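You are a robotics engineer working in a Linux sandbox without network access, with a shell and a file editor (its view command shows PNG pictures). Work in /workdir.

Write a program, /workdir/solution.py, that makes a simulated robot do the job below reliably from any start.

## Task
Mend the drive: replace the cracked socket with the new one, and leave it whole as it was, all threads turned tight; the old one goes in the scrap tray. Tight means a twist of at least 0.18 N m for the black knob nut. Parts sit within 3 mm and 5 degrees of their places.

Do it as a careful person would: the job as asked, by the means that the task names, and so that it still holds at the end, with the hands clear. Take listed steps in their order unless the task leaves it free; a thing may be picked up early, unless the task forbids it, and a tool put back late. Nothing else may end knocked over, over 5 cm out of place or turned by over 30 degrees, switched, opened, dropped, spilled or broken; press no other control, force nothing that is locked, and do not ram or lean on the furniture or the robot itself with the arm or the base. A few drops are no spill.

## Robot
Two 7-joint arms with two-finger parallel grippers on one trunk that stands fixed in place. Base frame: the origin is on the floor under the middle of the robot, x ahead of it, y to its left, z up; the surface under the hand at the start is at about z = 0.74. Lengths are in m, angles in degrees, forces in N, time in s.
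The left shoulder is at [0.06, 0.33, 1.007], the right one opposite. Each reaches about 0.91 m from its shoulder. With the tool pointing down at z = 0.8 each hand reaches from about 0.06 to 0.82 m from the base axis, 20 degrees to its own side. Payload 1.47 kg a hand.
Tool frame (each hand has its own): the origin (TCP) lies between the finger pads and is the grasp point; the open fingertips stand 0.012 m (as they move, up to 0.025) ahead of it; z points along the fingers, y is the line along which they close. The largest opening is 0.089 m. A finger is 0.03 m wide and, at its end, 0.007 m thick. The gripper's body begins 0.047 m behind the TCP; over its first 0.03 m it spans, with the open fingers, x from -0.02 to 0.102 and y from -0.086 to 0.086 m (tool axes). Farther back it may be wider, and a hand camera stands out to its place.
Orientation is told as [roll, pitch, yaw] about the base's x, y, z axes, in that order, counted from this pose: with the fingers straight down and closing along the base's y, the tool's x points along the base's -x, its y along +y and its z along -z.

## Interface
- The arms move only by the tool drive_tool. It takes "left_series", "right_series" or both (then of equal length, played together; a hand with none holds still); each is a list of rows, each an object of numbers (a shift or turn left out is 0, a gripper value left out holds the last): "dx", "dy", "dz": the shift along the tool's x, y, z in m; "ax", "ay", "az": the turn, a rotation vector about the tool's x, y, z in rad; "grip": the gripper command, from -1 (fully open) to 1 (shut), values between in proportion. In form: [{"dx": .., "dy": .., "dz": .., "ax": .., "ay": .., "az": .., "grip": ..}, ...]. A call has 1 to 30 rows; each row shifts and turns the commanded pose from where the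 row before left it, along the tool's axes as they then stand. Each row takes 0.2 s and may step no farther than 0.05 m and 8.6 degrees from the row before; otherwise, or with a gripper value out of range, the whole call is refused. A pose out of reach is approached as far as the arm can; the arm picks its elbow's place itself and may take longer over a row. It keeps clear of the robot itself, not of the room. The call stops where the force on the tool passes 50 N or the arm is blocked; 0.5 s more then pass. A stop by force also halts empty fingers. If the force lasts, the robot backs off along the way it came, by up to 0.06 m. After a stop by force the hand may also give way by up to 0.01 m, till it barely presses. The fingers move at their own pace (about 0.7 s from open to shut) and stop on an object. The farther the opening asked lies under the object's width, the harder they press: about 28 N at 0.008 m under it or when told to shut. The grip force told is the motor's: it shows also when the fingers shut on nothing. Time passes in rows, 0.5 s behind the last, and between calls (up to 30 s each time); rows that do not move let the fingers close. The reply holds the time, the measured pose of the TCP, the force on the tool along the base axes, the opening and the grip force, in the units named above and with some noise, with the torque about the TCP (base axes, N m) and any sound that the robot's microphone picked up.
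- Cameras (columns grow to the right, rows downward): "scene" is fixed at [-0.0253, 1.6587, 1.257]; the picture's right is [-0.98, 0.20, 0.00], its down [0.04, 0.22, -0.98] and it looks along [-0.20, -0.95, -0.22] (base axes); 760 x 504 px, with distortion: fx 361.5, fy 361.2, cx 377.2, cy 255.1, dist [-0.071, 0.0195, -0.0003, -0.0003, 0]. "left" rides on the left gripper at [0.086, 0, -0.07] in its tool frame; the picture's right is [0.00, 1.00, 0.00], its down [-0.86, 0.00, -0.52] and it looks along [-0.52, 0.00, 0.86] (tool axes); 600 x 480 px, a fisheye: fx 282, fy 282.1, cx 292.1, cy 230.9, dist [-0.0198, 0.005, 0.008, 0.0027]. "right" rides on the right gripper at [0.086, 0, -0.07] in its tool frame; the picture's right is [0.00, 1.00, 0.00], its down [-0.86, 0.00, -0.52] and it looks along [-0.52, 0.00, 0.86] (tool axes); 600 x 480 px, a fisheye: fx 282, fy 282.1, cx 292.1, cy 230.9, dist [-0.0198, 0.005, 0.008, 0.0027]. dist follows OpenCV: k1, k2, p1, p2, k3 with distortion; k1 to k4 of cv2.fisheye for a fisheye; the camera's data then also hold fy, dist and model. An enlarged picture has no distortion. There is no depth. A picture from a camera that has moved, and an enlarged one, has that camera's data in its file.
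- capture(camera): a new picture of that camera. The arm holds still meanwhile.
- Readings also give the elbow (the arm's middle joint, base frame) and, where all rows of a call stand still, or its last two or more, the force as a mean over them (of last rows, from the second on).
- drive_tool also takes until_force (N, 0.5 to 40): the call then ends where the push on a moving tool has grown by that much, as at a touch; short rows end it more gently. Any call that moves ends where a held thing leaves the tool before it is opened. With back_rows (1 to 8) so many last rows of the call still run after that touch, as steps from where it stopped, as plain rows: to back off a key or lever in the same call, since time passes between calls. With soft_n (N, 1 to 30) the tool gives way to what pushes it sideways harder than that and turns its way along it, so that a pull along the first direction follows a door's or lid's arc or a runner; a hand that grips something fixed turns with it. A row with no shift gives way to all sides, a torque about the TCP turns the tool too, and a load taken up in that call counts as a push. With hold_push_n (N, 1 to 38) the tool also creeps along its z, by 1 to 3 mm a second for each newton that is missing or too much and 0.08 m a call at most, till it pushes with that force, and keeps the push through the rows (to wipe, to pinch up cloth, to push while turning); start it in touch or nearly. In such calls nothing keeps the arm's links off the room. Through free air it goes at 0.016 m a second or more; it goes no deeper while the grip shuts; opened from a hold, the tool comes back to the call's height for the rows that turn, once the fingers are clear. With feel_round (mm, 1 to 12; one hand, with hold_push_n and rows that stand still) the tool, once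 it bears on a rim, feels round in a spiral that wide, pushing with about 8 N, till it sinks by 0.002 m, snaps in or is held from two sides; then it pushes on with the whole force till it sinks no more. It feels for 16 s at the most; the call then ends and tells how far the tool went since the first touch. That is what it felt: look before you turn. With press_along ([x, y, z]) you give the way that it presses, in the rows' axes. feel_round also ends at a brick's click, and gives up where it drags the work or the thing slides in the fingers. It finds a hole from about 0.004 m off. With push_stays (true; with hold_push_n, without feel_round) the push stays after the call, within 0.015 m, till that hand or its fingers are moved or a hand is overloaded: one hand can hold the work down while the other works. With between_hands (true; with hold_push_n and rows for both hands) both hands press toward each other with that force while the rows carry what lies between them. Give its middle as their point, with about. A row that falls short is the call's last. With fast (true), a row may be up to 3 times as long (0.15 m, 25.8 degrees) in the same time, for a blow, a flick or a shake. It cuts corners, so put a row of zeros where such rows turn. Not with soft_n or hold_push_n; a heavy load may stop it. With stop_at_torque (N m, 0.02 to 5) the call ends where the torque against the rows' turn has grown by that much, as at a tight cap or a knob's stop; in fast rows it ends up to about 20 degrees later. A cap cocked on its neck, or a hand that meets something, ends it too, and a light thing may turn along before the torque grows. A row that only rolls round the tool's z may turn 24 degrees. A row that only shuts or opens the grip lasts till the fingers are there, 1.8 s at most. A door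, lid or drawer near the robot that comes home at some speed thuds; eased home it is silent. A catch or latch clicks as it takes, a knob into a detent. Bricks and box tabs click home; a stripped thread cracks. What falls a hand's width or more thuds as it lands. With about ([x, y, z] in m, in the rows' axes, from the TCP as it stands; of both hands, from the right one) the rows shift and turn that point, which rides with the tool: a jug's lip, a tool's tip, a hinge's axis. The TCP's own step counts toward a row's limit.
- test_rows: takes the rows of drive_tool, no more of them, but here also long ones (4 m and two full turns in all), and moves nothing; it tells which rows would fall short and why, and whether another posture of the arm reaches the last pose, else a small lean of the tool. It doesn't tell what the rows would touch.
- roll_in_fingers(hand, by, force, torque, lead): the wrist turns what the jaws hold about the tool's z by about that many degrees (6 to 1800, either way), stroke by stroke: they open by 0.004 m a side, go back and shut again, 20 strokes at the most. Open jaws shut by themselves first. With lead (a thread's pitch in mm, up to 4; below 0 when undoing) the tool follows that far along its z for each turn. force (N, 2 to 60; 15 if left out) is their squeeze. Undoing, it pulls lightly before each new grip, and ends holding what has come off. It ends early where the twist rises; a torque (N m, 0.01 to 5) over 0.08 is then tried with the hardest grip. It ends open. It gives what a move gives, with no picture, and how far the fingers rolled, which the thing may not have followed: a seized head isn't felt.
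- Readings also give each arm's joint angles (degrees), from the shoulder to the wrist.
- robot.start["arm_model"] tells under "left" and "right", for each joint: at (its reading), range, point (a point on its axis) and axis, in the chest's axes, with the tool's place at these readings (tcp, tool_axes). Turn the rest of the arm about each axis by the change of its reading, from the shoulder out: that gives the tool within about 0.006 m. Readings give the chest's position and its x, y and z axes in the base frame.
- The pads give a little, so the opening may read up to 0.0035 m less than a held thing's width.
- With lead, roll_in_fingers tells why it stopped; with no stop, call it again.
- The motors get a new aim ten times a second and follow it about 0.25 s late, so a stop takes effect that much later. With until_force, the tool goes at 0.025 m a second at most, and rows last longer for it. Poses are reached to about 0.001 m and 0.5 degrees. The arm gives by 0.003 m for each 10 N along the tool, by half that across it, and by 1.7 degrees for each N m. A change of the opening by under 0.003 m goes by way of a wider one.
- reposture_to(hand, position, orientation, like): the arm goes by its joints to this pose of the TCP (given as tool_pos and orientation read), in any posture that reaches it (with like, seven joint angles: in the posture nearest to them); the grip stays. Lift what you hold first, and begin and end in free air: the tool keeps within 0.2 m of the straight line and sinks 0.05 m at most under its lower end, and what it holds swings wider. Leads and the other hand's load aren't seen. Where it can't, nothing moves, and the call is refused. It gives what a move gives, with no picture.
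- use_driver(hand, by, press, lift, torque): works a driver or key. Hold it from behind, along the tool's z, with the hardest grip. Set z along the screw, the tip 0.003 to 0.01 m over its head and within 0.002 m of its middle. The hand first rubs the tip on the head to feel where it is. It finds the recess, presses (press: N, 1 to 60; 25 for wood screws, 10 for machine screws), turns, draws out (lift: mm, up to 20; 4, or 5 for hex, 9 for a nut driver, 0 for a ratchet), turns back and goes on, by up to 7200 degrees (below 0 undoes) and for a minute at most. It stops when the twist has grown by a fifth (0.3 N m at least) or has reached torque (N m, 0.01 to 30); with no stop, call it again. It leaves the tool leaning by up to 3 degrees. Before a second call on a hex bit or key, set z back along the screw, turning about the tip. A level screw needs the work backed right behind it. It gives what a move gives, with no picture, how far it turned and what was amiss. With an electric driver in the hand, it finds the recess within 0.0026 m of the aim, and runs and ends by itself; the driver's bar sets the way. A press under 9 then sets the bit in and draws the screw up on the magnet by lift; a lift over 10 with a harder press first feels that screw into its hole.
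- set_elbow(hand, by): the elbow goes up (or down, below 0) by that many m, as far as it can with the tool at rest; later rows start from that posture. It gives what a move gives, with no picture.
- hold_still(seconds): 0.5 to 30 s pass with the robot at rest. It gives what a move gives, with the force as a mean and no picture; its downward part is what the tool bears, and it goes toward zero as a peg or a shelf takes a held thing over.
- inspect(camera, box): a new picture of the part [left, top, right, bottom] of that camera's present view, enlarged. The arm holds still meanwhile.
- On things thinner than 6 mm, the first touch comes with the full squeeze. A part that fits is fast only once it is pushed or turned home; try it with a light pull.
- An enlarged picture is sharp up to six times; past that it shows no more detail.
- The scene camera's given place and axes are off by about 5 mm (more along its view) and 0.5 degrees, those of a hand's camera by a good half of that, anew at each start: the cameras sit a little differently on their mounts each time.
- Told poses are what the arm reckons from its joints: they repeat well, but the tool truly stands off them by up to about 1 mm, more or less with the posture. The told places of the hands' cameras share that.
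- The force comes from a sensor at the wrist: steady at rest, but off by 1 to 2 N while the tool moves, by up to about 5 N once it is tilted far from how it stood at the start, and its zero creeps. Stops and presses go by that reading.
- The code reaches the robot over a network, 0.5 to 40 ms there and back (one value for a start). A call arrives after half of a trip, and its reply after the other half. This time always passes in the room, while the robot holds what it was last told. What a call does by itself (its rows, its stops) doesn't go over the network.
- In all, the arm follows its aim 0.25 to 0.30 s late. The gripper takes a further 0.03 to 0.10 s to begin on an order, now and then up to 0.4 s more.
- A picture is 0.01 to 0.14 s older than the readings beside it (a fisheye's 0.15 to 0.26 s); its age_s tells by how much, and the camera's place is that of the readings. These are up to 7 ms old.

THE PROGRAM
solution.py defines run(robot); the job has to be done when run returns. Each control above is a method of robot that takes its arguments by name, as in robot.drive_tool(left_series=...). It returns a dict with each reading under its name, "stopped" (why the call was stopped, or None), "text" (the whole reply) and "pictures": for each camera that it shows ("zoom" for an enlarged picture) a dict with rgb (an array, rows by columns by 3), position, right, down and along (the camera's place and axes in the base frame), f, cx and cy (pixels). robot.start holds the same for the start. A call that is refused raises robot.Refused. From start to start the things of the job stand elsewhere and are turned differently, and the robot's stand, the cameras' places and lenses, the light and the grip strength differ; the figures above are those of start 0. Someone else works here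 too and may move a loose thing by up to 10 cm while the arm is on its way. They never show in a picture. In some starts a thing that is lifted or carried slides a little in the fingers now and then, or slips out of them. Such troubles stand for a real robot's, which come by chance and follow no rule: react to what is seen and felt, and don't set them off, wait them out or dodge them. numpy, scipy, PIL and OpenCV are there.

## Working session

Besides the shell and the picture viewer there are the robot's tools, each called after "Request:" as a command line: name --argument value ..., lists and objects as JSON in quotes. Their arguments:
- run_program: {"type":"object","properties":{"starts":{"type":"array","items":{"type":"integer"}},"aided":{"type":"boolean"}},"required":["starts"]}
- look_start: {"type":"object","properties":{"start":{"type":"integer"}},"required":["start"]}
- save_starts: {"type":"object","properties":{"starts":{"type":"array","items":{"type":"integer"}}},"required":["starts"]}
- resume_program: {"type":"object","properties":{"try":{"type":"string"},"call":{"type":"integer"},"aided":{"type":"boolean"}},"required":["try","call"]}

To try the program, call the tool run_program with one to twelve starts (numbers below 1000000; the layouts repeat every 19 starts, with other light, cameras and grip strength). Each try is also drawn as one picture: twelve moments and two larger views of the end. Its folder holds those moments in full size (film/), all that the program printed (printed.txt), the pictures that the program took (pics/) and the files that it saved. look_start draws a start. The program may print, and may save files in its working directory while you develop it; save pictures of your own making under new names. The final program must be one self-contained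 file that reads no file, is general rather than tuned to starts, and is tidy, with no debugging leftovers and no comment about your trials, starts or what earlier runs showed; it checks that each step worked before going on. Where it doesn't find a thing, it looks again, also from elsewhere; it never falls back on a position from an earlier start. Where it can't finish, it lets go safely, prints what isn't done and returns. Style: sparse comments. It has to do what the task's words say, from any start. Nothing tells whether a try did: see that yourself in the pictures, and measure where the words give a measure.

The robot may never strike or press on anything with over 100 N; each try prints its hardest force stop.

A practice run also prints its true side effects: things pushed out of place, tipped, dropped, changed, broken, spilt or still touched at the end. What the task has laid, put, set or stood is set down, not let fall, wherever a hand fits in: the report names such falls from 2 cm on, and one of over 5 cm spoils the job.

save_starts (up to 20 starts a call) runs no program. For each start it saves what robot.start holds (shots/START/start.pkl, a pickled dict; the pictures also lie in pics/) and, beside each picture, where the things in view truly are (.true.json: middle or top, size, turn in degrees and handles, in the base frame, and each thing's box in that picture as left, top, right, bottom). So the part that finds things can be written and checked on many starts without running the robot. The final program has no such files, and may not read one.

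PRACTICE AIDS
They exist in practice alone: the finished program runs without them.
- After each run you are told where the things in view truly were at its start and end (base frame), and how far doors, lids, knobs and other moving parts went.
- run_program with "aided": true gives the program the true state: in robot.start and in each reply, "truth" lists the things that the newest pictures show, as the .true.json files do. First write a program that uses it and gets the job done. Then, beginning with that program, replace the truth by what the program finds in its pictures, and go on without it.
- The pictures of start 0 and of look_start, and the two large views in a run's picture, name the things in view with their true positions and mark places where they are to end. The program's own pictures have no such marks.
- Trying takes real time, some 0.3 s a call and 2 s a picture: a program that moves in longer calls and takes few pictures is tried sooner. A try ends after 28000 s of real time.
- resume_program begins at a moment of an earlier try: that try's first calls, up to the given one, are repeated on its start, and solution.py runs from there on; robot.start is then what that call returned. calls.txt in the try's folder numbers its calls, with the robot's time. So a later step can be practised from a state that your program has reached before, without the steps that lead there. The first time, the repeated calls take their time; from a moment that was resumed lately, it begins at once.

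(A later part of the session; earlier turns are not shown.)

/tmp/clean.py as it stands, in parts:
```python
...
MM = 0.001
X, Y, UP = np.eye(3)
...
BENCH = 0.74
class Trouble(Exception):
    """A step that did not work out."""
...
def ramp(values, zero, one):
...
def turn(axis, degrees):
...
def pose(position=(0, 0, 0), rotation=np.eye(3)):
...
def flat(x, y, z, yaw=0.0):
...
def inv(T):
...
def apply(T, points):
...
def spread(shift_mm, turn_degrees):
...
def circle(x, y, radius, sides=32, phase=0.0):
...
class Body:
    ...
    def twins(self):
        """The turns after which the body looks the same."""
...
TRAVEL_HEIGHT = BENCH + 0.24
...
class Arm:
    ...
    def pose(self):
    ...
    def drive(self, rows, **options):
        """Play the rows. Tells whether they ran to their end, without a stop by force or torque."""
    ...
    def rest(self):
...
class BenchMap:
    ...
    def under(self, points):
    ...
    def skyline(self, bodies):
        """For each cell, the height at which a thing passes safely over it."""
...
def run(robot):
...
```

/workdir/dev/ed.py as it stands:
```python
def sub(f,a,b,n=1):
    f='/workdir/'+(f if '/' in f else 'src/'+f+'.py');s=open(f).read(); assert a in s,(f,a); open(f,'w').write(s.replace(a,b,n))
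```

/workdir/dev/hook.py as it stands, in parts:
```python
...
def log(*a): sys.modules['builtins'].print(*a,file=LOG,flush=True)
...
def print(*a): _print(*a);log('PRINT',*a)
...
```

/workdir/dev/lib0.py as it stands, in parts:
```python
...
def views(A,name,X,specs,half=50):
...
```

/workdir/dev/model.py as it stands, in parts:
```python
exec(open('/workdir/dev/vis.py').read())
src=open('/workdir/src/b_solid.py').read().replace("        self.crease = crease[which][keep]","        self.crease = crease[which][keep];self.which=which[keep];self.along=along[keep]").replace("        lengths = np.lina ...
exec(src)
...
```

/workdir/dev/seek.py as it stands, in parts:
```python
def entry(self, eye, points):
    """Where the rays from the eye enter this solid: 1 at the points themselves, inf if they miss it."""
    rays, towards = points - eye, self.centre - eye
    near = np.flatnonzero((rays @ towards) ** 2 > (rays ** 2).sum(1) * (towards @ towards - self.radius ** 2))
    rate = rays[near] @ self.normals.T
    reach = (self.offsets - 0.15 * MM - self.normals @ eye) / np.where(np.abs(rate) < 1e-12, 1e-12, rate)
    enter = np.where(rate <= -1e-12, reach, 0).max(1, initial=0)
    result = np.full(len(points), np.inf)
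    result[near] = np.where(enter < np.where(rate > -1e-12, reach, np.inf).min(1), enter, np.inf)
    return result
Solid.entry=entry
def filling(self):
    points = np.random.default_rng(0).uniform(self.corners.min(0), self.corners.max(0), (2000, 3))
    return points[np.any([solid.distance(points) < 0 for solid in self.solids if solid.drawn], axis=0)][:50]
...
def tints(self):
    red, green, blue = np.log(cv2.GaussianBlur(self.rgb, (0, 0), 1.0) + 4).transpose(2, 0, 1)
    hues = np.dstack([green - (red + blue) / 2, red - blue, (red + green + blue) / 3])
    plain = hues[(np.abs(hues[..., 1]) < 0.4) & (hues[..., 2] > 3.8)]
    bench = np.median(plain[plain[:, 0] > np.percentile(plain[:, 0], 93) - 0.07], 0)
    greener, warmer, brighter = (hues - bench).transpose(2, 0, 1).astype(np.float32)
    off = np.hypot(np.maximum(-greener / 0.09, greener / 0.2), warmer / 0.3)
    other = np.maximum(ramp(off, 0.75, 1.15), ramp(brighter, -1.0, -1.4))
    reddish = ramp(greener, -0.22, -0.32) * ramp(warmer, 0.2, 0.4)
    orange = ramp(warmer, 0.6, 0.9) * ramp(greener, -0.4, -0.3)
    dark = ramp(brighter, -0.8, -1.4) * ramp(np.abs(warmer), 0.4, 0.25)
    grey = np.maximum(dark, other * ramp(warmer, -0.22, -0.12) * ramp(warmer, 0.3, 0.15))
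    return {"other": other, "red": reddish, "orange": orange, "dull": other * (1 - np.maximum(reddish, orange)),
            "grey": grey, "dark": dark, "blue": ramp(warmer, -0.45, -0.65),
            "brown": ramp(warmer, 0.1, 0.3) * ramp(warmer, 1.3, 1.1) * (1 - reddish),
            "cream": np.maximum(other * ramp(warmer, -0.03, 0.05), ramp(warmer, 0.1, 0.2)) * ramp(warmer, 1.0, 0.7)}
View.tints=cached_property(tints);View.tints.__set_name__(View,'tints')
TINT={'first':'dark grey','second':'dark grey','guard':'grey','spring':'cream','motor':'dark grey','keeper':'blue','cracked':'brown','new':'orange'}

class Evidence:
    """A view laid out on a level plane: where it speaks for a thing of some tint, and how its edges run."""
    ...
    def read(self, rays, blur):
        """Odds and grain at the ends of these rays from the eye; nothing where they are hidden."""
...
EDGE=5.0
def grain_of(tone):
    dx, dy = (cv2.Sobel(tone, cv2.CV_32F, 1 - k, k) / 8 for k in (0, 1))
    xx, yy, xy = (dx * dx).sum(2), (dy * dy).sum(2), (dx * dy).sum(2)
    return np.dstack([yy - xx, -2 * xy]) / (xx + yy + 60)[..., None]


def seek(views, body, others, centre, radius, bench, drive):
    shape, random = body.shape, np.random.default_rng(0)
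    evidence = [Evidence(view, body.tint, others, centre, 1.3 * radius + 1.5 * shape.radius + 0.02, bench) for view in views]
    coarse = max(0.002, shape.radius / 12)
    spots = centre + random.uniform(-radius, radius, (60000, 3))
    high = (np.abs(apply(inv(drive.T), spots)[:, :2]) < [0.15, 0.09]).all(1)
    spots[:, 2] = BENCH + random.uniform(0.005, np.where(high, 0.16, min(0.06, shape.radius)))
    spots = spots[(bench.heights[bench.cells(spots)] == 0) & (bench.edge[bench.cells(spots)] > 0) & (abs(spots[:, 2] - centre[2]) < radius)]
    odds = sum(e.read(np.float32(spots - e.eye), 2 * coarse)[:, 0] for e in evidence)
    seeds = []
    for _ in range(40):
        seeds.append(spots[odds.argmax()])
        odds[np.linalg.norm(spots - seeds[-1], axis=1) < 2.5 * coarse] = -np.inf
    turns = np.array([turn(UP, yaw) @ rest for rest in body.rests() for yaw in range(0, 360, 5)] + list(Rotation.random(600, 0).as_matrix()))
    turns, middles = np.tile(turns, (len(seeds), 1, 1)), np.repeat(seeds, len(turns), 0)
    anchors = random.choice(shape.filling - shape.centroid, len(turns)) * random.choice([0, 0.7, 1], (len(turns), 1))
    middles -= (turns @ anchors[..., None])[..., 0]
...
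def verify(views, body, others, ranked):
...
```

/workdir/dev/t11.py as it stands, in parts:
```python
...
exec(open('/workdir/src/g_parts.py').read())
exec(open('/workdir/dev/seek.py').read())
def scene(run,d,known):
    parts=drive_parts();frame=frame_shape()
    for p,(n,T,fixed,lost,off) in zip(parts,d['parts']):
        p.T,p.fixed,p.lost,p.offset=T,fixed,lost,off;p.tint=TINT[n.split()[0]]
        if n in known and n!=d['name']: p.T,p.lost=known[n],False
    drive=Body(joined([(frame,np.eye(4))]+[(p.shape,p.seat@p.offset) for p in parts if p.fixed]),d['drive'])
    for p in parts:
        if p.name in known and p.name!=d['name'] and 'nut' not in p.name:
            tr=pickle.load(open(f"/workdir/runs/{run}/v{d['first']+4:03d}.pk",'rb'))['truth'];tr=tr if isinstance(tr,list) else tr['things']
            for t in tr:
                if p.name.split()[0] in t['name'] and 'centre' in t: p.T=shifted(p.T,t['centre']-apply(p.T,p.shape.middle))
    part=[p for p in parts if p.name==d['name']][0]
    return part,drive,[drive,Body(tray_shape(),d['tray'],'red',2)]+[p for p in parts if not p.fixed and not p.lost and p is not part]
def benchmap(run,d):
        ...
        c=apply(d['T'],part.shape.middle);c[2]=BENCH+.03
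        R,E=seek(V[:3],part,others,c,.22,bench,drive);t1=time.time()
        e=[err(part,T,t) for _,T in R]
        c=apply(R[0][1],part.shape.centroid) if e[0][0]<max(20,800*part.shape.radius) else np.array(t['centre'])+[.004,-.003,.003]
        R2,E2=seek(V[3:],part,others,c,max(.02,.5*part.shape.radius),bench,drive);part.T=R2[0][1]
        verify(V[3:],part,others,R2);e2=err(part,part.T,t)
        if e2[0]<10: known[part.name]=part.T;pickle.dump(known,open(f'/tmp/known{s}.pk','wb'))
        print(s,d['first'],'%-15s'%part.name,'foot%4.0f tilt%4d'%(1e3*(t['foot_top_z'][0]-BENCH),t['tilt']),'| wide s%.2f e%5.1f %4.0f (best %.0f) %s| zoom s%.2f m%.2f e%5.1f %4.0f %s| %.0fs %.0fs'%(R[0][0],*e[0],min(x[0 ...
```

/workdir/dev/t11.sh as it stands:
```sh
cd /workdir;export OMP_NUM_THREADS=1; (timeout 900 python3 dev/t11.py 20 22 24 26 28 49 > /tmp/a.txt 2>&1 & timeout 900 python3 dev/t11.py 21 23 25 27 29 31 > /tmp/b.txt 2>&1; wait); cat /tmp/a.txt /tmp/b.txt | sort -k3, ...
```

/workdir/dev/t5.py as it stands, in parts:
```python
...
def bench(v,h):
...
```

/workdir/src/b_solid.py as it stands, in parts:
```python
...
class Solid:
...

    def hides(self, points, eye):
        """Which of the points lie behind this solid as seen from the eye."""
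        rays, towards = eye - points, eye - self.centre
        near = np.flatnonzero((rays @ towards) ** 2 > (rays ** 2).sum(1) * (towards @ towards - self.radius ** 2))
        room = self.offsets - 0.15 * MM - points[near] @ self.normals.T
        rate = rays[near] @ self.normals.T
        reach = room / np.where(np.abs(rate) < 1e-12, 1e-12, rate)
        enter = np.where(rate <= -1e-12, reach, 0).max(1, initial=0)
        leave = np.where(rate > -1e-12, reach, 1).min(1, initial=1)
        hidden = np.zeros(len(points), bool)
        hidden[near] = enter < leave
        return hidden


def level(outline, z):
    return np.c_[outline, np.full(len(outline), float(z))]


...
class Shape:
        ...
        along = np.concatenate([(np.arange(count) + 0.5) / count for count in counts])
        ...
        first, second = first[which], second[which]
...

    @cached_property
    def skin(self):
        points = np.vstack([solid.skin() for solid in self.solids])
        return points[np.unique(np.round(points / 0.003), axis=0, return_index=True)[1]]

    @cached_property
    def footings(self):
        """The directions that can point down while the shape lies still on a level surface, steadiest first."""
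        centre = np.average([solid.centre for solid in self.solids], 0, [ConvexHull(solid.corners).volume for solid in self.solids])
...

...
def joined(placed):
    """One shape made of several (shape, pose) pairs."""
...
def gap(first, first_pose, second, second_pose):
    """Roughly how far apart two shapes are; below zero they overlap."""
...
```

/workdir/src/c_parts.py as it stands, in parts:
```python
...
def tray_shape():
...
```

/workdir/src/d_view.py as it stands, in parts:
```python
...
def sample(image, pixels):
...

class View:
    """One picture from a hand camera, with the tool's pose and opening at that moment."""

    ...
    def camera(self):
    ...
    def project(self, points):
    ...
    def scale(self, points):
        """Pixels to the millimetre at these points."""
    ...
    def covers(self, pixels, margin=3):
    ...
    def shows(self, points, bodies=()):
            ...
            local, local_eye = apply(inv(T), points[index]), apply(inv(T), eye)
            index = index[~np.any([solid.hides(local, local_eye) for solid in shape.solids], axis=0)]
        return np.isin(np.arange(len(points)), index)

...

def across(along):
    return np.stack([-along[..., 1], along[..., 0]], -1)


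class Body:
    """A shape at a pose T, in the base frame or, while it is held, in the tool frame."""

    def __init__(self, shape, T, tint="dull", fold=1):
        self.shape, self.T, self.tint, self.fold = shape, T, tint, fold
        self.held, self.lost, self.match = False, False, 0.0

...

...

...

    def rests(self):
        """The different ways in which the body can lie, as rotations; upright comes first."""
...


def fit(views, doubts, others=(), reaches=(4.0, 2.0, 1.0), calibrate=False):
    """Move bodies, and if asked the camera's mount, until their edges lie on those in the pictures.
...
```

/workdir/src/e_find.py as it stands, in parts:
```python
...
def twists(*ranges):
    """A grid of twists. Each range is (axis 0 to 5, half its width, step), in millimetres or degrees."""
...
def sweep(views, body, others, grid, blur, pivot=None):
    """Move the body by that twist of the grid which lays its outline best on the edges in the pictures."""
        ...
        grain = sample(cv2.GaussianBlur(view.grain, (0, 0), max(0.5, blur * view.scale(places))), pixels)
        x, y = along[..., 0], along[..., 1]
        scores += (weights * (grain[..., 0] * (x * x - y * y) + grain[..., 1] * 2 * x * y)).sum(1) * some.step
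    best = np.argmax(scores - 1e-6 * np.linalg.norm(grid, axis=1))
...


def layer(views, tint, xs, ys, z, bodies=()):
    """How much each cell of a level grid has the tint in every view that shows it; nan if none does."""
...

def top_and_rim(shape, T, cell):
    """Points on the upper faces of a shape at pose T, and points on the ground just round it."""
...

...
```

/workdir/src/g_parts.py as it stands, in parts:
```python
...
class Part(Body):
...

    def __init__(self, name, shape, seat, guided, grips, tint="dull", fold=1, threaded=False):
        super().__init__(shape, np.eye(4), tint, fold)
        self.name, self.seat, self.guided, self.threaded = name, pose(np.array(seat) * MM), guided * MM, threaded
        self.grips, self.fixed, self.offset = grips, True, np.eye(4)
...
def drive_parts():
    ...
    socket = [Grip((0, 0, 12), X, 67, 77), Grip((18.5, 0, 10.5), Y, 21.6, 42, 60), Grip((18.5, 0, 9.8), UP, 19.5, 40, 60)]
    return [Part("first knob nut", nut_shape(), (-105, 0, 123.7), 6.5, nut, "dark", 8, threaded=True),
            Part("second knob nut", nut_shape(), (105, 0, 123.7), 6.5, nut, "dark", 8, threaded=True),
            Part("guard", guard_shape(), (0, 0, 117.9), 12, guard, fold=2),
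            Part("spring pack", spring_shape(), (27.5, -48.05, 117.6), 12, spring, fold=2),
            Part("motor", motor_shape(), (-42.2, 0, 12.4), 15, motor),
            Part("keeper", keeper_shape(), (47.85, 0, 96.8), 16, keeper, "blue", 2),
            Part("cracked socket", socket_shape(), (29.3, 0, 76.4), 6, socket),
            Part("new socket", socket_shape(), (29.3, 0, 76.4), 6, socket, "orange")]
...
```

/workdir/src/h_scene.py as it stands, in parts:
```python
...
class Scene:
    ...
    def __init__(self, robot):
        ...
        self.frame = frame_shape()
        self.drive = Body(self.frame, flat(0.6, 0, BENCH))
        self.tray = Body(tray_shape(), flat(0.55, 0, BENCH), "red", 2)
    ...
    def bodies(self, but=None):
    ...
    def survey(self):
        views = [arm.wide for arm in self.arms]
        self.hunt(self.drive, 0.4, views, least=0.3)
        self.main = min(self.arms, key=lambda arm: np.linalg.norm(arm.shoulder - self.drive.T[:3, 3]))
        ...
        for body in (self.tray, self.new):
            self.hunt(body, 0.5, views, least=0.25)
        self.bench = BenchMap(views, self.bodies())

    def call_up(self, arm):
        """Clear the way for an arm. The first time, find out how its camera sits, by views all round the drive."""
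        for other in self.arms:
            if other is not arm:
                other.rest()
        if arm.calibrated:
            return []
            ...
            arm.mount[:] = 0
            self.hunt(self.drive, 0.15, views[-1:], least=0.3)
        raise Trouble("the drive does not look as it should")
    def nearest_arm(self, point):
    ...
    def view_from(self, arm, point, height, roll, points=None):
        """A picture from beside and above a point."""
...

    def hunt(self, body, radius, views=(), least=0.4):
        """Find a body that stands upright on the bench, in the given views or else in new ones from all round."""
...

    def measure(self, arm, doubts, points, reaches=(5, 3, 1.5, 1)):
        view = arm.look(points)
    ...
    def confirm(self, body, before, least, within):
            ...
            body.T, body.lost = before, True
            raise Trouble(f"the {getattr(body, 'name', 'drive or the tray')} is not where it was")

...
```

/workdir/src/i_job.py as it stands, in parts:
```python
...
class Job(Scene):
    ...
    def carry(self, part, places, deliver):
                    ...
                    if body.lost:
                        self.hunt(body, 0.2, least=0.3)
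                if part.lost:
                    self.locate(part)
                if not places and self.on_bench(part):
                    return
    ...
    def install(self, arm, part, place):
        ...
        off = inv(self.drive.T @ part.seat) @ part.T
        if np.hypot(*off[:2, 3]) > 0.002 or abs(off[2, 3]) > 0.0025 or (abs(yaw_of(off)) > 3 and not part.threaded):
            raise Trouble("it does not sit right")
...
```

View /tmp/m.png

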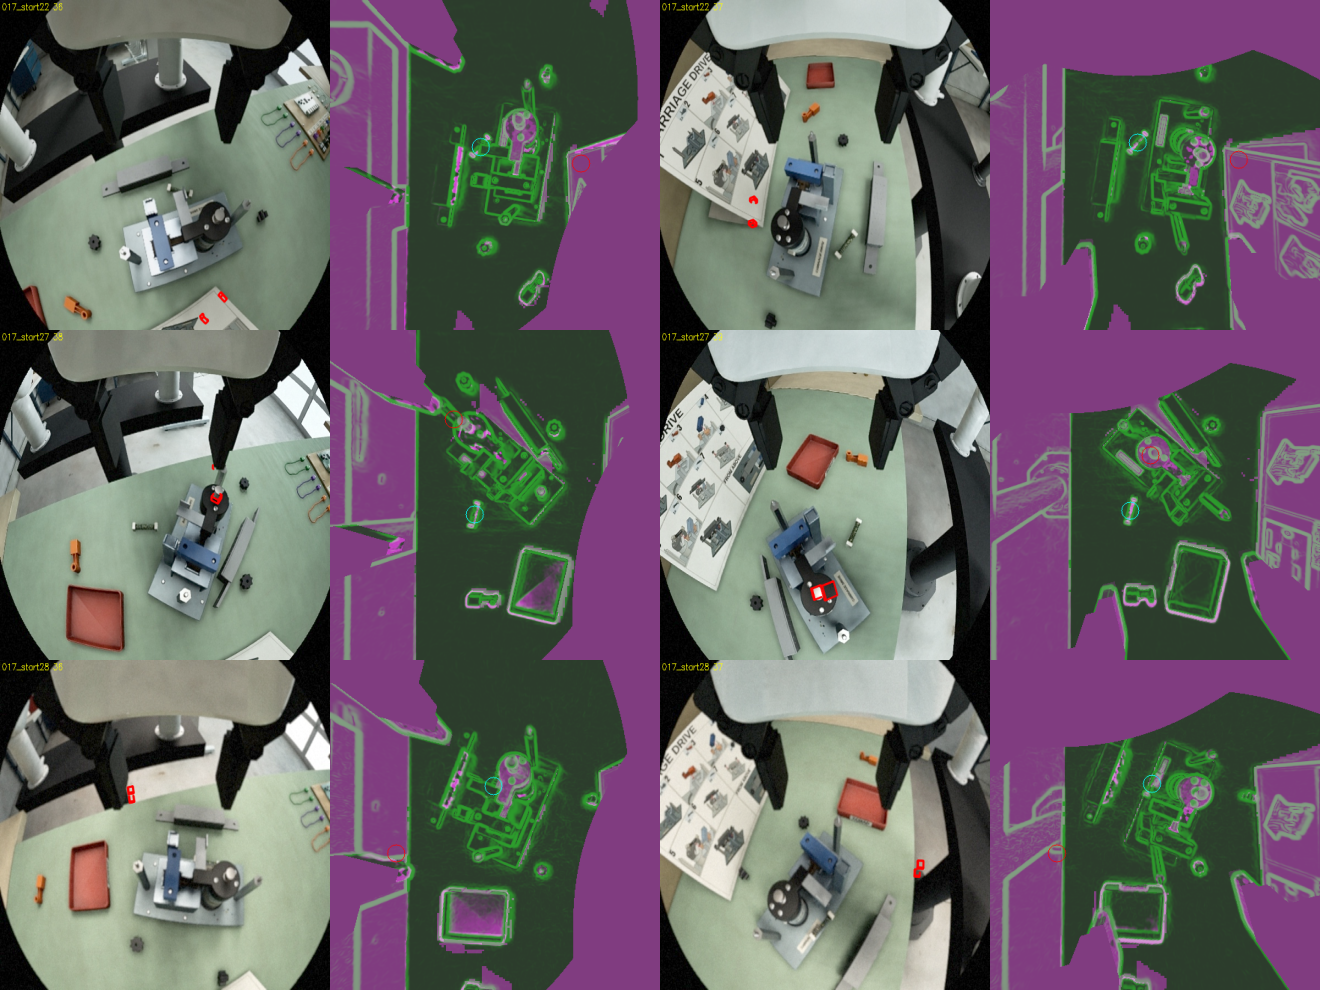

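```bash
cd /workdir && python3 - <<'E'
s=open('dev/seek.py').read()
s=s.replace("odds = sum(e.read(np.float32(spots - e.eye), 2 * coarse)[:, 0] for e in evidence)","odds = sum(np.maximum(0, e.read(np.float32(spots - e.eye), coarse / 2)[:, 0]) for e in evidence) - 2 * np.linalg.norm(spots - centre, axis=1)")
s=s.replace("(60000, 3)","(300000, 3)")
open('dev/seek.py','w').write(s)
E
bash dev/t11.sh; cat /tmp/a.txt /tmp/b.txt | sed -E 's/.*wide s([0-9.]+).*/\1/' | sort | head -12| tr '\n' ' '
```

```text
24 53 keeper foot 72 tilt 160 | wide s2.91 e 1.0 -144 (best 1) | zoom s2.54 m0.80 e 2.0 -139 XX| 5s 6s
25 53 keeper foot 0 tilt 82 | wide s2.66 e 1.9 4 (best 1) | zoom s2.94 m0.88 e 1.8 16 XX| 5s 5s
25 44 motor foot -52 tilt 90 | wide s1.34 e 39.8 -1 (best 40) XX| zoom s1.38 m0.40 e 38.9 0 XX| 5s 5s
28 35 spring pack foot 12 tilt 0 | wide s0.69 e106.5 0 (best 2) XX| zoom s1.59 m0.75 e 1.2 0 | 5s 6s
first 10 ok; guard 8 ok; new 4 ok; motor 5 ok; second 9 ok; cracked 5 ok; spring 6 ok; keeper 5 ok; 0.52 0.61 0.67 0.68 0.69 0.71 0.72 0.74 0.69 1.28 1.32 1.34 1.44 1.49 1.49 1.55 1.59 1.60 1.64 1.65 dev/t11.sh: line 1:  5467 Killed                     timeout 900 python3 dev/t11.py 21 23 25 27 29 31 > /tmp/b.txt 2>&1
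```

```bash
cd /workdir && free -m; cat /sys/fs/cgroup/memory.max 2>/dev/null; nproc; du -sh runs
```

```text
               total        used        free      shared  buff/cache   available
Mem:            3984         329        3678          13         196        3655
Swap:              0           0           0
2
1.8G	runs
```

```bash
cd /workdir && python3 - <<'E'
exec(open('/workdir/dev/ed.py').read())
s=open('src/b_solid.py').read()
a=s.index("    def hides(");b=s.index("def level(")
s=s[:a]+'''    def entry(self, eye, points):
        """Where the rays from the eye enter this solid: 1 is at the points themselves, inf is a miss."""
        rays, towards = points - eye, self.centre - eye
        near = np.flatnonzero((rays @ towards) ** 2 > (rays ** 2).sum(1) * (towards @ towards - self.radius ** 2))
        rate = rays[near] @ self.normals.T
        reach = (self.offsets - 0.15 * MM - self.normals @ eye) / np.where(np.abs(rate) < 1e-12, 1e-12, rate)
        enter, leave = np.where(rate <= -1e-12, reach, 0).max(1), np.where(rate > -1e-12, reach, np.inf).min(1)
        result = np.full(len(points), np.inf)
        result[near] = np.where(enter < leave, enter, np.inf)
        return result


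'''+s[b:]
s=s.replace('''    @cached_property
    def footings''','''    @cached_property
    def filling(self):
        """Points scattered through the inside."""
        points = np.random.default_rng(0).uniform(self.corners.min(0), self.corners.max(0), (2000, 3))
        return points[np.any([solid.distance(points) < 0 for solid in self.solids if solid.drawn], axis=0)][:50]

    @cached_property
    def footings''')
open('src/b_solid.py','w').write(s)

sub('d_view','''            index = index[~np.any([solid.hides(local, local_eye) for solid in shape.solids], axis=0)]''','''            index = index[np.all([solid.entry(local_eye, local) >= 1 for solid in shape.solids], axis=0)]''')
sub('d_view','''    @cached_property
    def grain(self):
        """Where edges run and which way, as a vector at twice their angle."""
        dx, dy = (cv2.Sobel(self.tone, cv2.CV_32F, 1 - k, k) / 8 for k in (0, 1))
        xx, yy, xy = (dx * dx).sum(2), (dy * dy).sum(2), (dx * dy).sum(2)
        return np.dstack([yy - xx, -2 * xy]) / (xx + yy + 60)[..., None]
''','''    @cached_property
    def grain(self):
        return grain_of(self.tone)
''')
sub('d_view','''class View:''','''def grain_of(tone):
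    """Where edges run and which way, as a vector at twice their angle."""
    dx, dy = (cv2.Sobel(tone, cv2.CV_32F, 1 - k, k) / 8 for k in (0, 1))
    xx, yy, xy = (dx * dx).sum(2), (dy * dy).sum(2), (dx * dy).sum(2)
    return np.dstack([yy - xx, -2 * xy]) / (xx + yy + 60)[..., None]


def agreement(grain, x, y):
    """How well edges that run along (x, y) fit the grain."""
    return grain[..., 0] * (x * x - y * y) + grain[..., 1] * 2 * x * y


def across(along):
    return np.stack([-along[..., 1], along[..., 0]], -1)


class View:''')
sub('d_view','''def across(along):
    return np.stack([-along[..., 1], along[..., 0]], -1)


class Body''','class Body')
s=open('src/d_view.py').read()
a=s.index("        reddish = ");b=s.index("class Body")
s=s[:a]+'''        reddish = ramp(greener, -0.22, -0.32) * ramp(warmer, 0.2, 0.4)
        orange = ramp(warmer, 0.6, 0.9) * ramp(greener, -0.4, -0.3)
        black = ramp(brighter, -0.8, -1.4) * ramp(np.abs(warmer), 0.4, 0.25)
        return {"other": other, "red": reddish, "orange": orange, "black": black,
                "dull": other * (1 - np.maximum(reddish, orange)),
                "grey": np.maximum(black, other * ramp(warmer, -0.22, -0.12) * ramp(warmer, 0.3, 0.15)),
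                "blue": ramp(warmer, -0.45, -0.65),
                "brown": ramp(warmer, 0.1, 0.3) * ramp(warmer, 1.3, 1.1) * (1 - reddish),
                "cream": np.maximum(other * ramp(warmer, -0.03, 0.05), ramp(warmer, 0.1, 0.2)) * ramp(warmer, 1.0, 0.7)}


'''+s[b:]
s=s.replace('''    def __init__(self, shape, T, tint="dull", fold=1):
        self.shape, self.T, self.tint, self.fold = shape, T, tint, fold''','''    def __init__(self, name, shape, T, tints, fold=1):
        self.name, self.shape, self.T, self.tints, self.fold = name, shape, T, tints.split(), fold''')
open('src/d_view.py','w').write(s)

sub('e_find','''        x, y = along[..., 0], along[..., 1]
        scores += (weights * (grain[..., 0] * (x * x - y * y) + grain[..., 1] * 2 * x * y)).sum(1) * some.step''','''        scores += (weights * agreement(grain, along[..., 0], along[..., 1])).sum(1) * some.step''')
s=open('src/e_find.py').read()
s=s[:s.index("def top_and_rim")]+'''def top_and_rim(shape, cell):
    """Points on the upper faces of a shape, and points on the ground just round it."""
    steps = np.arange(-shape.radius - 0.02, shape.radius + 0.02, cell)
    xy = np.stack(np.meshgrid(steps, steps), -1).reshape(-1, 2) + shape.middle[:2]
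    tops, drawn = np.full(len(xy), -1.0), np.zeros(len(xy), bool)
    for solid in shape.solids:
        rising = solid.normals[:, 2] > 0.01
        z = ((solid.offsets - xy @ solid.normals[:, :2].T)[:, rising] / solid.normals[rising, 2]).min(1)
        higher = (solid.distance(np.c_[xy, z]) < 1e-6) & (z > tops)
        tops[higher], drawn[higher] = z[higher], solid.drawn
    away = cv2.distanceTransform((tops < 0).astype(np.uint8).reshape(len(steps), -1), cv2.DIST_L2, 3).ravel() * cell
    top, rim = np.c_[xy, tops][drawn], level(xy[(away > 0.008) & (away < 0.019)], 0)
    shuffle = np.random.default_rng(0).permutation
    return shuffle(top)[:60], shuffle(rim)[:40]


def likely_poses(views, body, others, centre, radius):
    """The upright poses near centre at which the body's colour fills its outline and stops there, best first."""
    cell = float(np.clip(body.shape.radius / 16, 0.002, 0.006))
    pad, half = int((1.5 * body.shape.radius + 0.03) / cell), int(radius / cell)
    xs, ys = centre[:2, None] + np.arange(-half - pad, half + pad + 1) * cell

    @lru_cache(None)
    def tinted(height):
        return np.nan_to_num(layer(views, body.tints[0], xs, ys, BENCH + height, others), nan=0.3)

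    def mean_under(points):
        corners = np.round(points[:, :2] / cell).astype(int) + pad
        return sum(tinted(round(z / 0.008) * 0.008)[i:i + 2 * half + 1, j:j + 2 * half + 1]
                   for (i, j), z in zip(corners, points[:, 2])) / len(points)

    top, rim = top_and_rim(body.shape, cell)
    peaks, chosen = [], []
    for yaw in np.arange(0, 360 / body.fold, 7.5):
        scores = mean_under(top @ turn(UP, yaw).T) - 0.6 * mean_under(rim @ turn(UP, yaw).T)
        for i, j in zip(*np.nonzero((scores > 0.25) & (scores >= cv2.dilate(scores, np.ones((9, 9)))))):
            peaks.append((float(scores[i, j]), flat(xs[pad + i], ys[pad + j], BENCH, yaw)))
    for score, T in sorted(peaks, key=lambda peak: -peak[0])[:600]:
        if len(chosen) < 8 and all(distance > 0.5 * body.shape.radius or angle > 20
                                   for distance, angle in (apart(T, U) for _, U in chosen)):
            chosen.append((score, T))
    return chosen


def find(views, body, others, centre, radius, least):
    """Search for a body that stands upright on the bench near centre. Moves it there and tells if it was found."""
    size = body.shape.radius / MM
    step = max(1.5, size / 45)
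    grid = twists((0, 4 * step, step), (1, 4 * step, step), (5, 9, float(np.degrees(step / size))))
    before, results = body.T, []
    for colour, T in likely_poses(views, body, others, centre, radius):
        body.T = T
        sweep(views, body, others, grid, step / 2)
        fit(views, {body: spread((5, 5, 1.5), (0.3, 0.3, 8))}, others, (2 * step, step, 1.0))
        if body.match >= least:
            results.append((body.match + 0.5 * colour, body.match, body.T))
    _, body.match, body.T = max(results, key=lambda result: result[0], default=(0, 0.0, before))
    return bool(results)


class Evidence:
    """A view laid out on a level plane: where its colours speak for a body being there, and how its edges run."""

    def __init__(self, view, body, others, bench, centre, radius):
        self.eye, self.centre, self.blur = view.camera[:3, 3], centre, None
        self.cell = max(radius / 220, MM / view.scale(centre))
        self.half = int(radius / self.cell)
        steps = np.arange(-self.half, self.half + 1) * self.cell
        plane = centre + np.dstack([*np.meshgrid(steps, steps), np.zeros((len(steps), len(steps)))])
        pixels = view.project(plane)
        labels, heights = self.backdrop(view, others, bench, plane.reshape(-1, 3))
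        shown, odds = view.covers(pixels).ravel() & (heights < self.eye[2] - 0.08), -np.inf
        for tinted in (sample(view.tints[tint], pixels).ravel() for tint in body.tints):
            # A colour counts for little over something that has much of it anyway.
            usual = np.bincount(labels, tinted * shown) / (np.bincount(labels, shown) + 1e-6)
            usual = np.where(labels == 0, 0.8, np.clip(usual, 0.2, 0.8)[labels])
            odds = np.maximum(odds, tinted * np.log(0.8 / usual) + (1 - tinted) * np.log(0.2 / (1 - usual)))
        tone = cv2.GaussianBlur(view.tone, (0, 0), 0.4 * self.cell / MM * view.scale(centre))
        maps = np.c_[grain_of(sample(tone, pixels)).reshape(-1, 2), odds] * shown[:, None]
        self.maps = np.c_[maps, heights].reshape(len(steps), len(steps), 4).astype(np.float32)

    def backdrop(self, view, others, bench, points):
        """What each ray meets (0 something unknown, 1 the bare bench, then each solid), and at what height."""
        rays = points - self.eye
        nearest = (BENCH - self.eye[2]) / rays[:, 2]
        labels = bench.bare[bench.cells(self.eye + rays * nearest[:, None])].astype(int)
        for shape, T in [(view.hand, view.tool)] + [(body.shape, body.T) for body in others]:
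            eye, local = apply(inv(T), self.eye), apply(inv(T), points)
            for label, solid in enumerate(shape.solids, labels.max() + 2):
                reach = solid.entry(eye, local)
                labels[reach < nearest], nearest = label, np.minimum(nearest, reach)
        return labels, self.eye[2] + rays[:, 2] * nearest

    def read(self, points, blur):
        """Grain and odds at these points; nothing where they are hidden."""
        if blur != self.blur:
            sigma = max(0.6, blur / self.cell)
            blurred = cv2.GaussianBlur(self.maps, (0, 0), sigma)[..., :3] * np.float32([sigma, sigma, 1]) ** 0.5
            self.blur, self.blurred = blur, np.dstack([blurred, self.maps[..., 3]])
        rays, offset = points - np.float32(self.eye), np.float32((self.eye - self.centre) / self.cell)
        spots = offset[:2] + self.half - offset[2] * rays[..., :2] / np.minimum(rays[..., 2:], -0.01)
        values = sample(self.blurred, spots)
        return values[..., :3] * (points[..., 2:] + np.float32(1.5 * blur) > values[..., 3:])


class Search:
    """Looks for a body in any attitude, by breeding poses until they fit several views."""

    def __init__(self, views, body, others, bench, centre, radius):
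        self.views, self.body, self.others, self.shape = views, body, others, body.shape
        self.random, self.coarse = np.random.default_rng(0), max(0.002, body.shape.radius / 12)
        self.pivot = self.shape.filling.mean(0)
        self.hull = self.shape.corners[ConvexHull(self.shape.corners).vertices] - self.pivot
        span = 1.3 * radius + 1.5 * self.shape.radius + 0.02
        self.evidence = [Evidence(view, body, others, bench, centre, span) for view in views]
        self.ranked = self.breed(*self.first_guesses(self.seeds(bench, centre, radius)))

    def seeds(self, bench, centre, radius):
        """Places, on the bench or on things, that have the body's colour in the views."""
        spots = centre + self.random.uniform(-radius, radius, (200000, 3))
        cells = bench.cells(spots)
        spots[:, 2] = self.random.uniform(BENCH + 0.005, bench.skyline(self.others)[cells] + self.shape.radius / 3)
        spots = spots[(bench.heights[cells] == 0) & (bench.edge[cells] > 0) & (abs(spots[:, 2] - centre[2]) < radius)]
        spots = np.vstack([centre, spots])
        odds = sum(np.maximum(0, view.read(spots, self.coarse / 2)[:, 2]) for view in self.evidence)
        odds -= 2 * np.linalg.norm(spots - centre, axis=1)
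        seeds = []
        for _ in range(40):
            seeds.append(spots[odds.argmax()])
            odds[np.linalg.norm(spots - seeds[-1], axis=1) < 2.5 * self.coarse] = -np.inf
        return np.array(seeds)

    def first_guesses(self, seeds):
        turns = [turn(UP, yaw) @ rest for rest in self.body.rests() for yaw in range(0, 360, 5)]
        turns = np.tile([*turns, *Rotation.random(600, self.random).as_matrix()], (len(seeds), 1, 1))
        anchors = self.random.choice(self.shape.filling - self.pivot, len(turns))
        anchors *= self.random.choice([0, 0.7, 1], (len(turns), 1))
        return turns, seeds.repeat(len(turns) // len(seeds), 0) - (turns @ anchors[..., None])[..., 0]

    def rate(self, turns, places, blur, count):
        """How well these poses of the pivot fit the views, by the colour inside and by so many edge samples."""
        shape, some = self.shape, np.linspace(0, len(self.shape.points) - 1, count).astype(int)
        places[:, 2] = np.maximum(places[:, 2], BENCH - 0.002 - (turns[:, 2] @ self.hull.T).min(1))
        points = shape.points[some] - self.pivot
        inside, edges, tangents = ((vectors @ turns.transpose(0, 2, 1) + origins).astype(np.float32) for vectors, origins in
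                                   ((shape.filling - self.pivot, places[:, None]), (points, places[:, None]), (shape.tangents[some], 0)))
        scores = 0
        for view in self.evidence:
            eyes, rays = ((view.eye - places)[:, None] @ turns)[:, 0], edges - np.float32(view.eye)
            first, second = (eyes @ side[some].T > (points * side[some]).sum(1) for side in (shape.first, shape.second))
            shown = np.where(shape.crease[some], first | second, first != second)
            x, y = (tangents[..., k] - rays[..., k] * tangents[..., 2] / np.minimum(rays[..., 2], -0.01) for k in (0, 1))
            fits = agreement(view.read(edges, blur), x, y) / np.maximum(x * x + y * y, 0.7)
            scores += view.read(inside, blur)[..., 2].mean(1) + 5 * (fits * shown).sum(1) / (shown.sum(1) + 0.1 * count)
        return scores / len(self.evidence)

    def afloat(self, T):
        lowest = apply(T, self.shape.corners)[:, 2].min() - BENCH
        return min([lowest] + [gap(self.shape, T, other.shape, other.T) for other in self.others])

    def breed(self, turns, places):
        """Improve the best unlike poses on ever sharper pictures. Gives (score, pose) pairs, best first."""
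        levers = np.sqrt(self.shape.filling.var(0).sum() - self.shape.filling.var(0))
        scores = np.concatenate([self.rate(turns[k:k + 3000], places[k:k + 3000], self.coarse, 100)
                                 for k in range(0, len(turns), 3000)])
        for blur, keep in zip(np.geomspace(self.coarse, 0.6 * MM, 6), (200, 120, 60, 30, 16, 10)):
            best, brood = [], min(3000 // keep, 100)
            for _ in range(keep):
                best.append(scores.argmax())
                near = np.linalg.norm(places - places[best[-1]], axis=1) < 2 * blur + 0.002
                scores[near & ((turns * turns[best[-1]]).sum((1, 2)) > 2.85)] -= 1
            turns, places = turns[best], places[best]
            for step in (2.5, 2, 1.5, 1, 0.7, 0.5):
                chance = self.random.random((keep * brood, 6))
                kicks = self.random.normal(0, step * blur, chance.shape) * (chance < 0.5) / [1, 1, 1, *levers]
                kicks[:, 3:] += self.random.uniform(-np.pi, np.pi, (len(kicks), 3)) * (chance[:, 3:] > 0.94)
                kicks[::brood] = 0
                turns = turns.repeat(brood, 0) @ Rotation.from_rotvec(kicks[:, 3:]).as_matrix()
                places = places.repeat(brood, 0) + kicks[:, :3]
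                scores = self.rate(turns, places, blur, 200)
                best = scores.reshape(keep, brood).argmax(1) + brood * np.arange(keep)
                turns, places, scores = turns[best], places[best], scores[best]
            poses = [pose(place - R @ self.pivot, R) for R, place in zip(turns, places)]
            if keep <= 60:
                scores -= [np.clip(80 * (self.afloat(T) - 0.001 - blur), 0, 0.6) for T in poses]
        return [(scores[k], poses[k]) for k in np.argsort(-scores)]

    def spots(self):
        """Where the body may be, best first."""
        places = [apply(T, self.pivot) for _, T in self.ranked]
        return [place for k, place in enumerate(places)
                if all(np.linalg.norm(place - better) > self.shape.radius for better in places[:k])]

    def settle(self):
        """Put the body at that one of the best poses whose edges fit best. Tells whether they fit well."""
        body, results = self.body, []
        for score, body.T in self.ranked[:5]:
            fit(self.views, {body: spread(3, 5)}, self.others, (2.5, 1.5))
            T, matches = body.T, []
            for view in self.views:
                fit([view], {body: spread(1, 1)}, self.others, (1.5, 1))
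                matches.append(body.match)
                body.T = T
            results.append((np.mean(sorted(matches)[1:]), score, T))
        body.match, score, body.T = max(results, key=lambda result: result[0] + 0.3 * result[1] + 0.04 * result[2][2, 2])
        return body.match > 0.5 and score > 0.9
'''
open('src/e_find.py','w').write(s)

sub('g_parts','''    def __init__(self, name, shape, seat, guided, grips, tint="dull", fold=1, threaded=False):
        super().__init__(shape, np.eye(4), tint, fold)
        self.name, self.seat, self.guided, self.threaded = name, pose(np.array(seat) * MM), guided * MM, threaded''','''    def __init__(self, name, shape, seat, guided, grips, tints, fold=1, threaded=False):
        super().__init__(name, shape, np.eye(4), tints, fold)
        self.seat, self.guided, self.threaded = pose(np.array(seat) * MM), guided * MM, threaded''')
sub('g_parts','nut, "dark", 8','nut, "black grey", 8',2)
sub('g_parts','guard, fold=2)','guard, "grey", 2)');sub('g_parts','spring, fold=2)','spring, "cream", 2)');sub('g_parts','15, motor)','15, motor, "black grey")');sub('g_parts','6, socket),','6, socket, "brown"),')
sub('h_scene','Body(self.frame, flat(0.6, 0, BENCH))','Body("drive", self.frame, flat(0.6, 0, BENCH), "dull")')
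sub('h_scene','Body(tray_shape(),','Body("scrap tray", tray_shape(),')
sub('h_scene','''{getattr(body, 'name', 'drive or the tray')}''','{body.name}')
s=open('dev/t11.py').read()
s=s.replace("exec(open('/workdir/dev/seek.py').read())\n","").replace(";p.tint=TINT[n.split()[0]]","").replace("Body(joined(","Body('drive',joined(").replace("d['drive'])\n","d['drive'],'dull')\n").replace("Body(tray_shape()","Body('tray',tray_shape()")
s=s.replace("R,E=seek(V[:3],part,others,c,.22,bench,drive)","S=Search(V[:3],part,others,bench,c,.22);R=S.ranked").replace("apply(R[0][1],part.shape.centroid)","S.spots()[0]")
s=s.replace("R2,E2=seek(V[3:],part,others,c,max(.02,.5*part.shape.radius),bench,drive)","S=Search(V[3:],part,others,bench,c,max(.02,.5*part.shape.radius));R2=S.ranked").replace("verify(V[3:],part,others,R2);","ok=S.settle();").replace("if e2[0]<4 and","if ok and e2[0]<4 and")
s=s.replace("        print(s,d['first']","        pickle.dump((part.T,known),open(f\"/tmp/found{s}_{d['first']}.pk\",'wb'))\n        print(s,d['first']")
open('dev/t11.py','w').write(s)
E
bash dev/t11.sh
```

```text
24 53 keeper foot 72 tilt 160 | wide s2.90 e 0.9 -144 (best 1) | zoom s2.54 m0.81 e 2.0 -139 XX| 7s 7s
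25 53 keeper foot 0 tilt 82 | wide s2.66 e 1.7 4 (best 1) | zoom s2.92 m0.88 e 1.8 16 XX| 6s 7s
25 44 motor foot -52 tilt 90 | wide s1.34 e 39.9 -1 (best 40) XX| zoom s1.39 m0.40 e 38.9 0 XX| 7s 8s
28 44 motor foot -4 tilt 88 | wide s1.64 e 7.2 1 (best 7) | zoom s1.37 m0.21 e 27.6 4 XX| 7s 8s
first 12 ok; guard 10 ok; new 6 ok; motor 5 ok; second 11 ok; cracked 6 ok; spring 8 ok; keeper 6 ok; 0.60 0.61 0.64 0.67 0.68 0.71 0.74 0.74 
```

```bash
cd /workdir && python3 - <<'E'
exec(open('/workdir/dev/ed.py').read())
s=open('src/h_scene.py').read()
a=s.index("    def hunt(");b=s.index("    def measure(")
s=s[:a]+'''    def hunt(self, body, radius, least, views=()):
        """Find a body that stands upright on the bench, in the given views or else in new ones from all round."""
        centre, others = body.T[:3, 3], self.bodies(body)
        detours = [((0, 0), 100), ((0, -0.5), -100), ((0, 0.5), 100), ((0.4, -0.3), 0), ((-0.4, 0), -140)]
        while not (views and find(views, body, others, centre, radius, least)):
            if not detours:
                raise Trouble(f"the {body.name} is nowhere to be seen")
            offset, roll = detours.pop(0)
            spot = centre + radius * np.r_[offset, 0]
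            arm = self.nearest_arm(spot)
            self.make_way(arm)
            views = [self.view_from(arm, spot, TRAVEL_HEIGHT + 0.04, roll)]
        body.lost = False

    def locate(self, part):
        """Find a part that has slipped or been moved, however it lies. Tells whether it was found."""
        before, others = part.T, self.bodies(part)
        for offset, roll in (((0, 0), 0), ((0, 0), 30), ((0, 0.3), 0), ((0, -0.3), 0), ((0.2, 0), -30)):
            centre = np.r_[before[:2, 3] + offset, BENCH + 0.03]
            views = self.views_round(centre, TRAVEL_HEIGHT + 0.04, roll)
            for spot in Search(views, part, others, self.bench, centre, 0.22).spots()[:2]:
                around = self.bench.under(spot + level(circle(0, 0, 0.09), 0))
                height = max(self.bench.skyline(others)[around].max(), spot[2] + part.shape.radius + 0.04) + 0.03
                frame = spot + np.array(list(product((-1, 1), repeat=3))) * (part.shape.radius + 0.008)
                views = self.views_round(spot, min(height, TRAVEL_HEIGHT), roll, frame)
                if Search(views, part, others, self.bench, spot, max(0.02, part.shape.radius / 2)).settle():
                    part.T = min((part.T @ twin for twin in part.twins()), key=lambda T: apart(before, T)[1])
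                    part.lost = False
                    return True
        part.T = before
        return False

'''+s[b:]
s=s.replace('''    def hunt(''','''    def views_round(self, point, height, roll, points=None):
        arm = self.nearest_arm(point)
        self.call_up(arm)
        rolls = sorted((roll - 115, roll, roll + 115), reverse=bool(arm.roll(arm.pose) > 0))
        return [self.view_from(arm, point, height, roll, points) for roll in rolls]

    def hunt(''')
s=s.replace('''    def call_up(self, arm):
        """Clear the way for an arm. The first time, find out how its camera sits, by views all round the drive."""
        for other in self.arms:
            if other is not arm:
                other.rest()
''','''    def make_way(self, arm):
        for other in self.arms:
            if other is not arm:
                other.rest()

    def call_up(self, arm):
        """Clear the way for an arm. The first time, find out how its camera sits, by views all round the drive."""
        self.make_way(arm)
''')
s=s.replace("self.hunt(self.drive, 0.4, views, least=0.3)","self.hunt(self.drive, 0.4, 0.3, views)").replace("self.hunt(body, 0.5, views, least=0.25)","self.hunt(body, 0.5, 0.25, views)").replace("self.hunt(self.drive, 0.15, views[-1:], least=0.3)","self.hunt(self.drive, 0.15, 0.3, views[-1:])")
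open('src/h_scene.py','w').write(s)
sub('i_job',"self.hunt(body, 0.2, least=0.3)","self.hunt(body, 0.2, 0.3)")
sub('i_job','''                if part.lost:
                    self.locate(part)
''','''                if part.lost and not self.locate(part):
                    break
''')
sub('i_job',"np.hypot(*off[:2, 3]) > 0.002 or","np.hypot(*off[:2, 3]) > 0.0025 or")
E
cat dev/t7.py dev/t10.py
```

```text
exec(open('/workdir/dev/vis.py').read())
for f in ['f_arm','g_parts','h_scene','i_job']: exec(compile(open(f'/workdir/src/{f}.py').read(),f,'exec'))
class R:
    Refused=KeyError
def setup(i):
    V,L=shot(i);R.start=V[0].d;J=Job(R)
    V=[a.wide for a in J.arms];J.drive.T=L['drive frame'];J.main=J.arms[0]
    J.new.T=L['new socket'];J.new.lost=False;find(V,J.tray,[J.drive],(.55,0),.5,least=.25);J.tray.lost=False
    J.bench=BenchMap(V,J.bodies());return J
def fake(arm,T):
    arm.readings.update({arm.side+'_tool_pos':T[:3,3],arm.side+'_orientation':Rotation.from_matrix(T[:3,:3]@DOWN).as_euler('xyz',degrees=True)})
def go(J,p,places,out):
    if p.fixed: J.set_fixed(p,False)
    for k in range(5):
        if not places and J.on_bench(p): return
        arm,h=(places and J.plan(p,places)) or J.plan(p) or (None,None)
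        if arm is None: out.append(p.name+' FAIL');return
        T=p.T@h.tool;fake(arm,T);arm.take(p,h)
        P=J.best_place(arm,p,h,places) if places else None;direct=P is not None
        if not direct: P=J.parking_place(arm,places)
        out.append('%s:%s w%.0f l%.0f>%.0f r%.0f>%.0f%s'%(p.name[:3],arm.side[0],h.width*1e3,lean_of(T),lean_of(P@h.tool),arm.roll(T),arm.roll(P@h.tool),' t%.0f z%.0f'%(tilt_of(P),1e3*(apply(P,p.shape.corners)[:,2].min()-BENCH)) if tilt_of(P)>1 else ''))
        fake(arm,P@h.tool);arm.leave()
        if direct and places==J.seat_places: J.set_fixed(p,True)
        if not direct and tilt_of(P)>1:
            d=min([-UP,*p.shape.footings[:]],key=lambda d:angle_between(d,-P[2,:3])-20*(abs(d[2])<.1 or d[2]<-.99));p.T=flat(*P[:2,3],BENCH,yaw_of(P@inv(pose(rotation=laying(d)))))@p.shape.resting(laying(d))
        if direct: return
    out.append('LOOP')
if __name__=='__main__':
  for i in map(int,sys.argv[1:]):
    J=setup(i);t=time.time();out=[]
    try:
        for p in J.covers: go(J,p,None,out)
        go(J,J.old,J.tray_places,out)
        for p in [J.new]+J.covers[::-1]: go(J,p,J.seat_places,out)
    except Trouble as e: out.append(str(e))
    print(i,*[o for o in out if ' l0>0' not in o or ':r' in o or o[:3] in('new','cra')],len(out),'%.0fs'%(time.time()-t),sep=' | ',flush=True)
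__name__='x';exec(open('/workdir/dev/t7.py').read())
J=setup(int(sys.argv[1]));rng=np.random.default_rng(1)
for p in J.parts[1:-1]:
    J.set_fixed(p,False);T0=p.T
    for R in p.rests()[1:]:
        p.T=flat(.45,.35,BENCH,rng.uniform(0,360))@p.shape.resting(R);out=[];t=time.time()
        try: go(J,p,J.seat_places,out)
        except Trouble as e: out.append(str(e))
        print((-R[2]).round(1),*out,'%.0fs'%(time.time()-t),sep=' | ',flush=True)
        if p.fixed: J.set_fixed(p,False)
    p.lost=True
    J.parts[0].lost=True
    if J.parts[0].fixed: J.set_fixed(J.parts[0],False)
```

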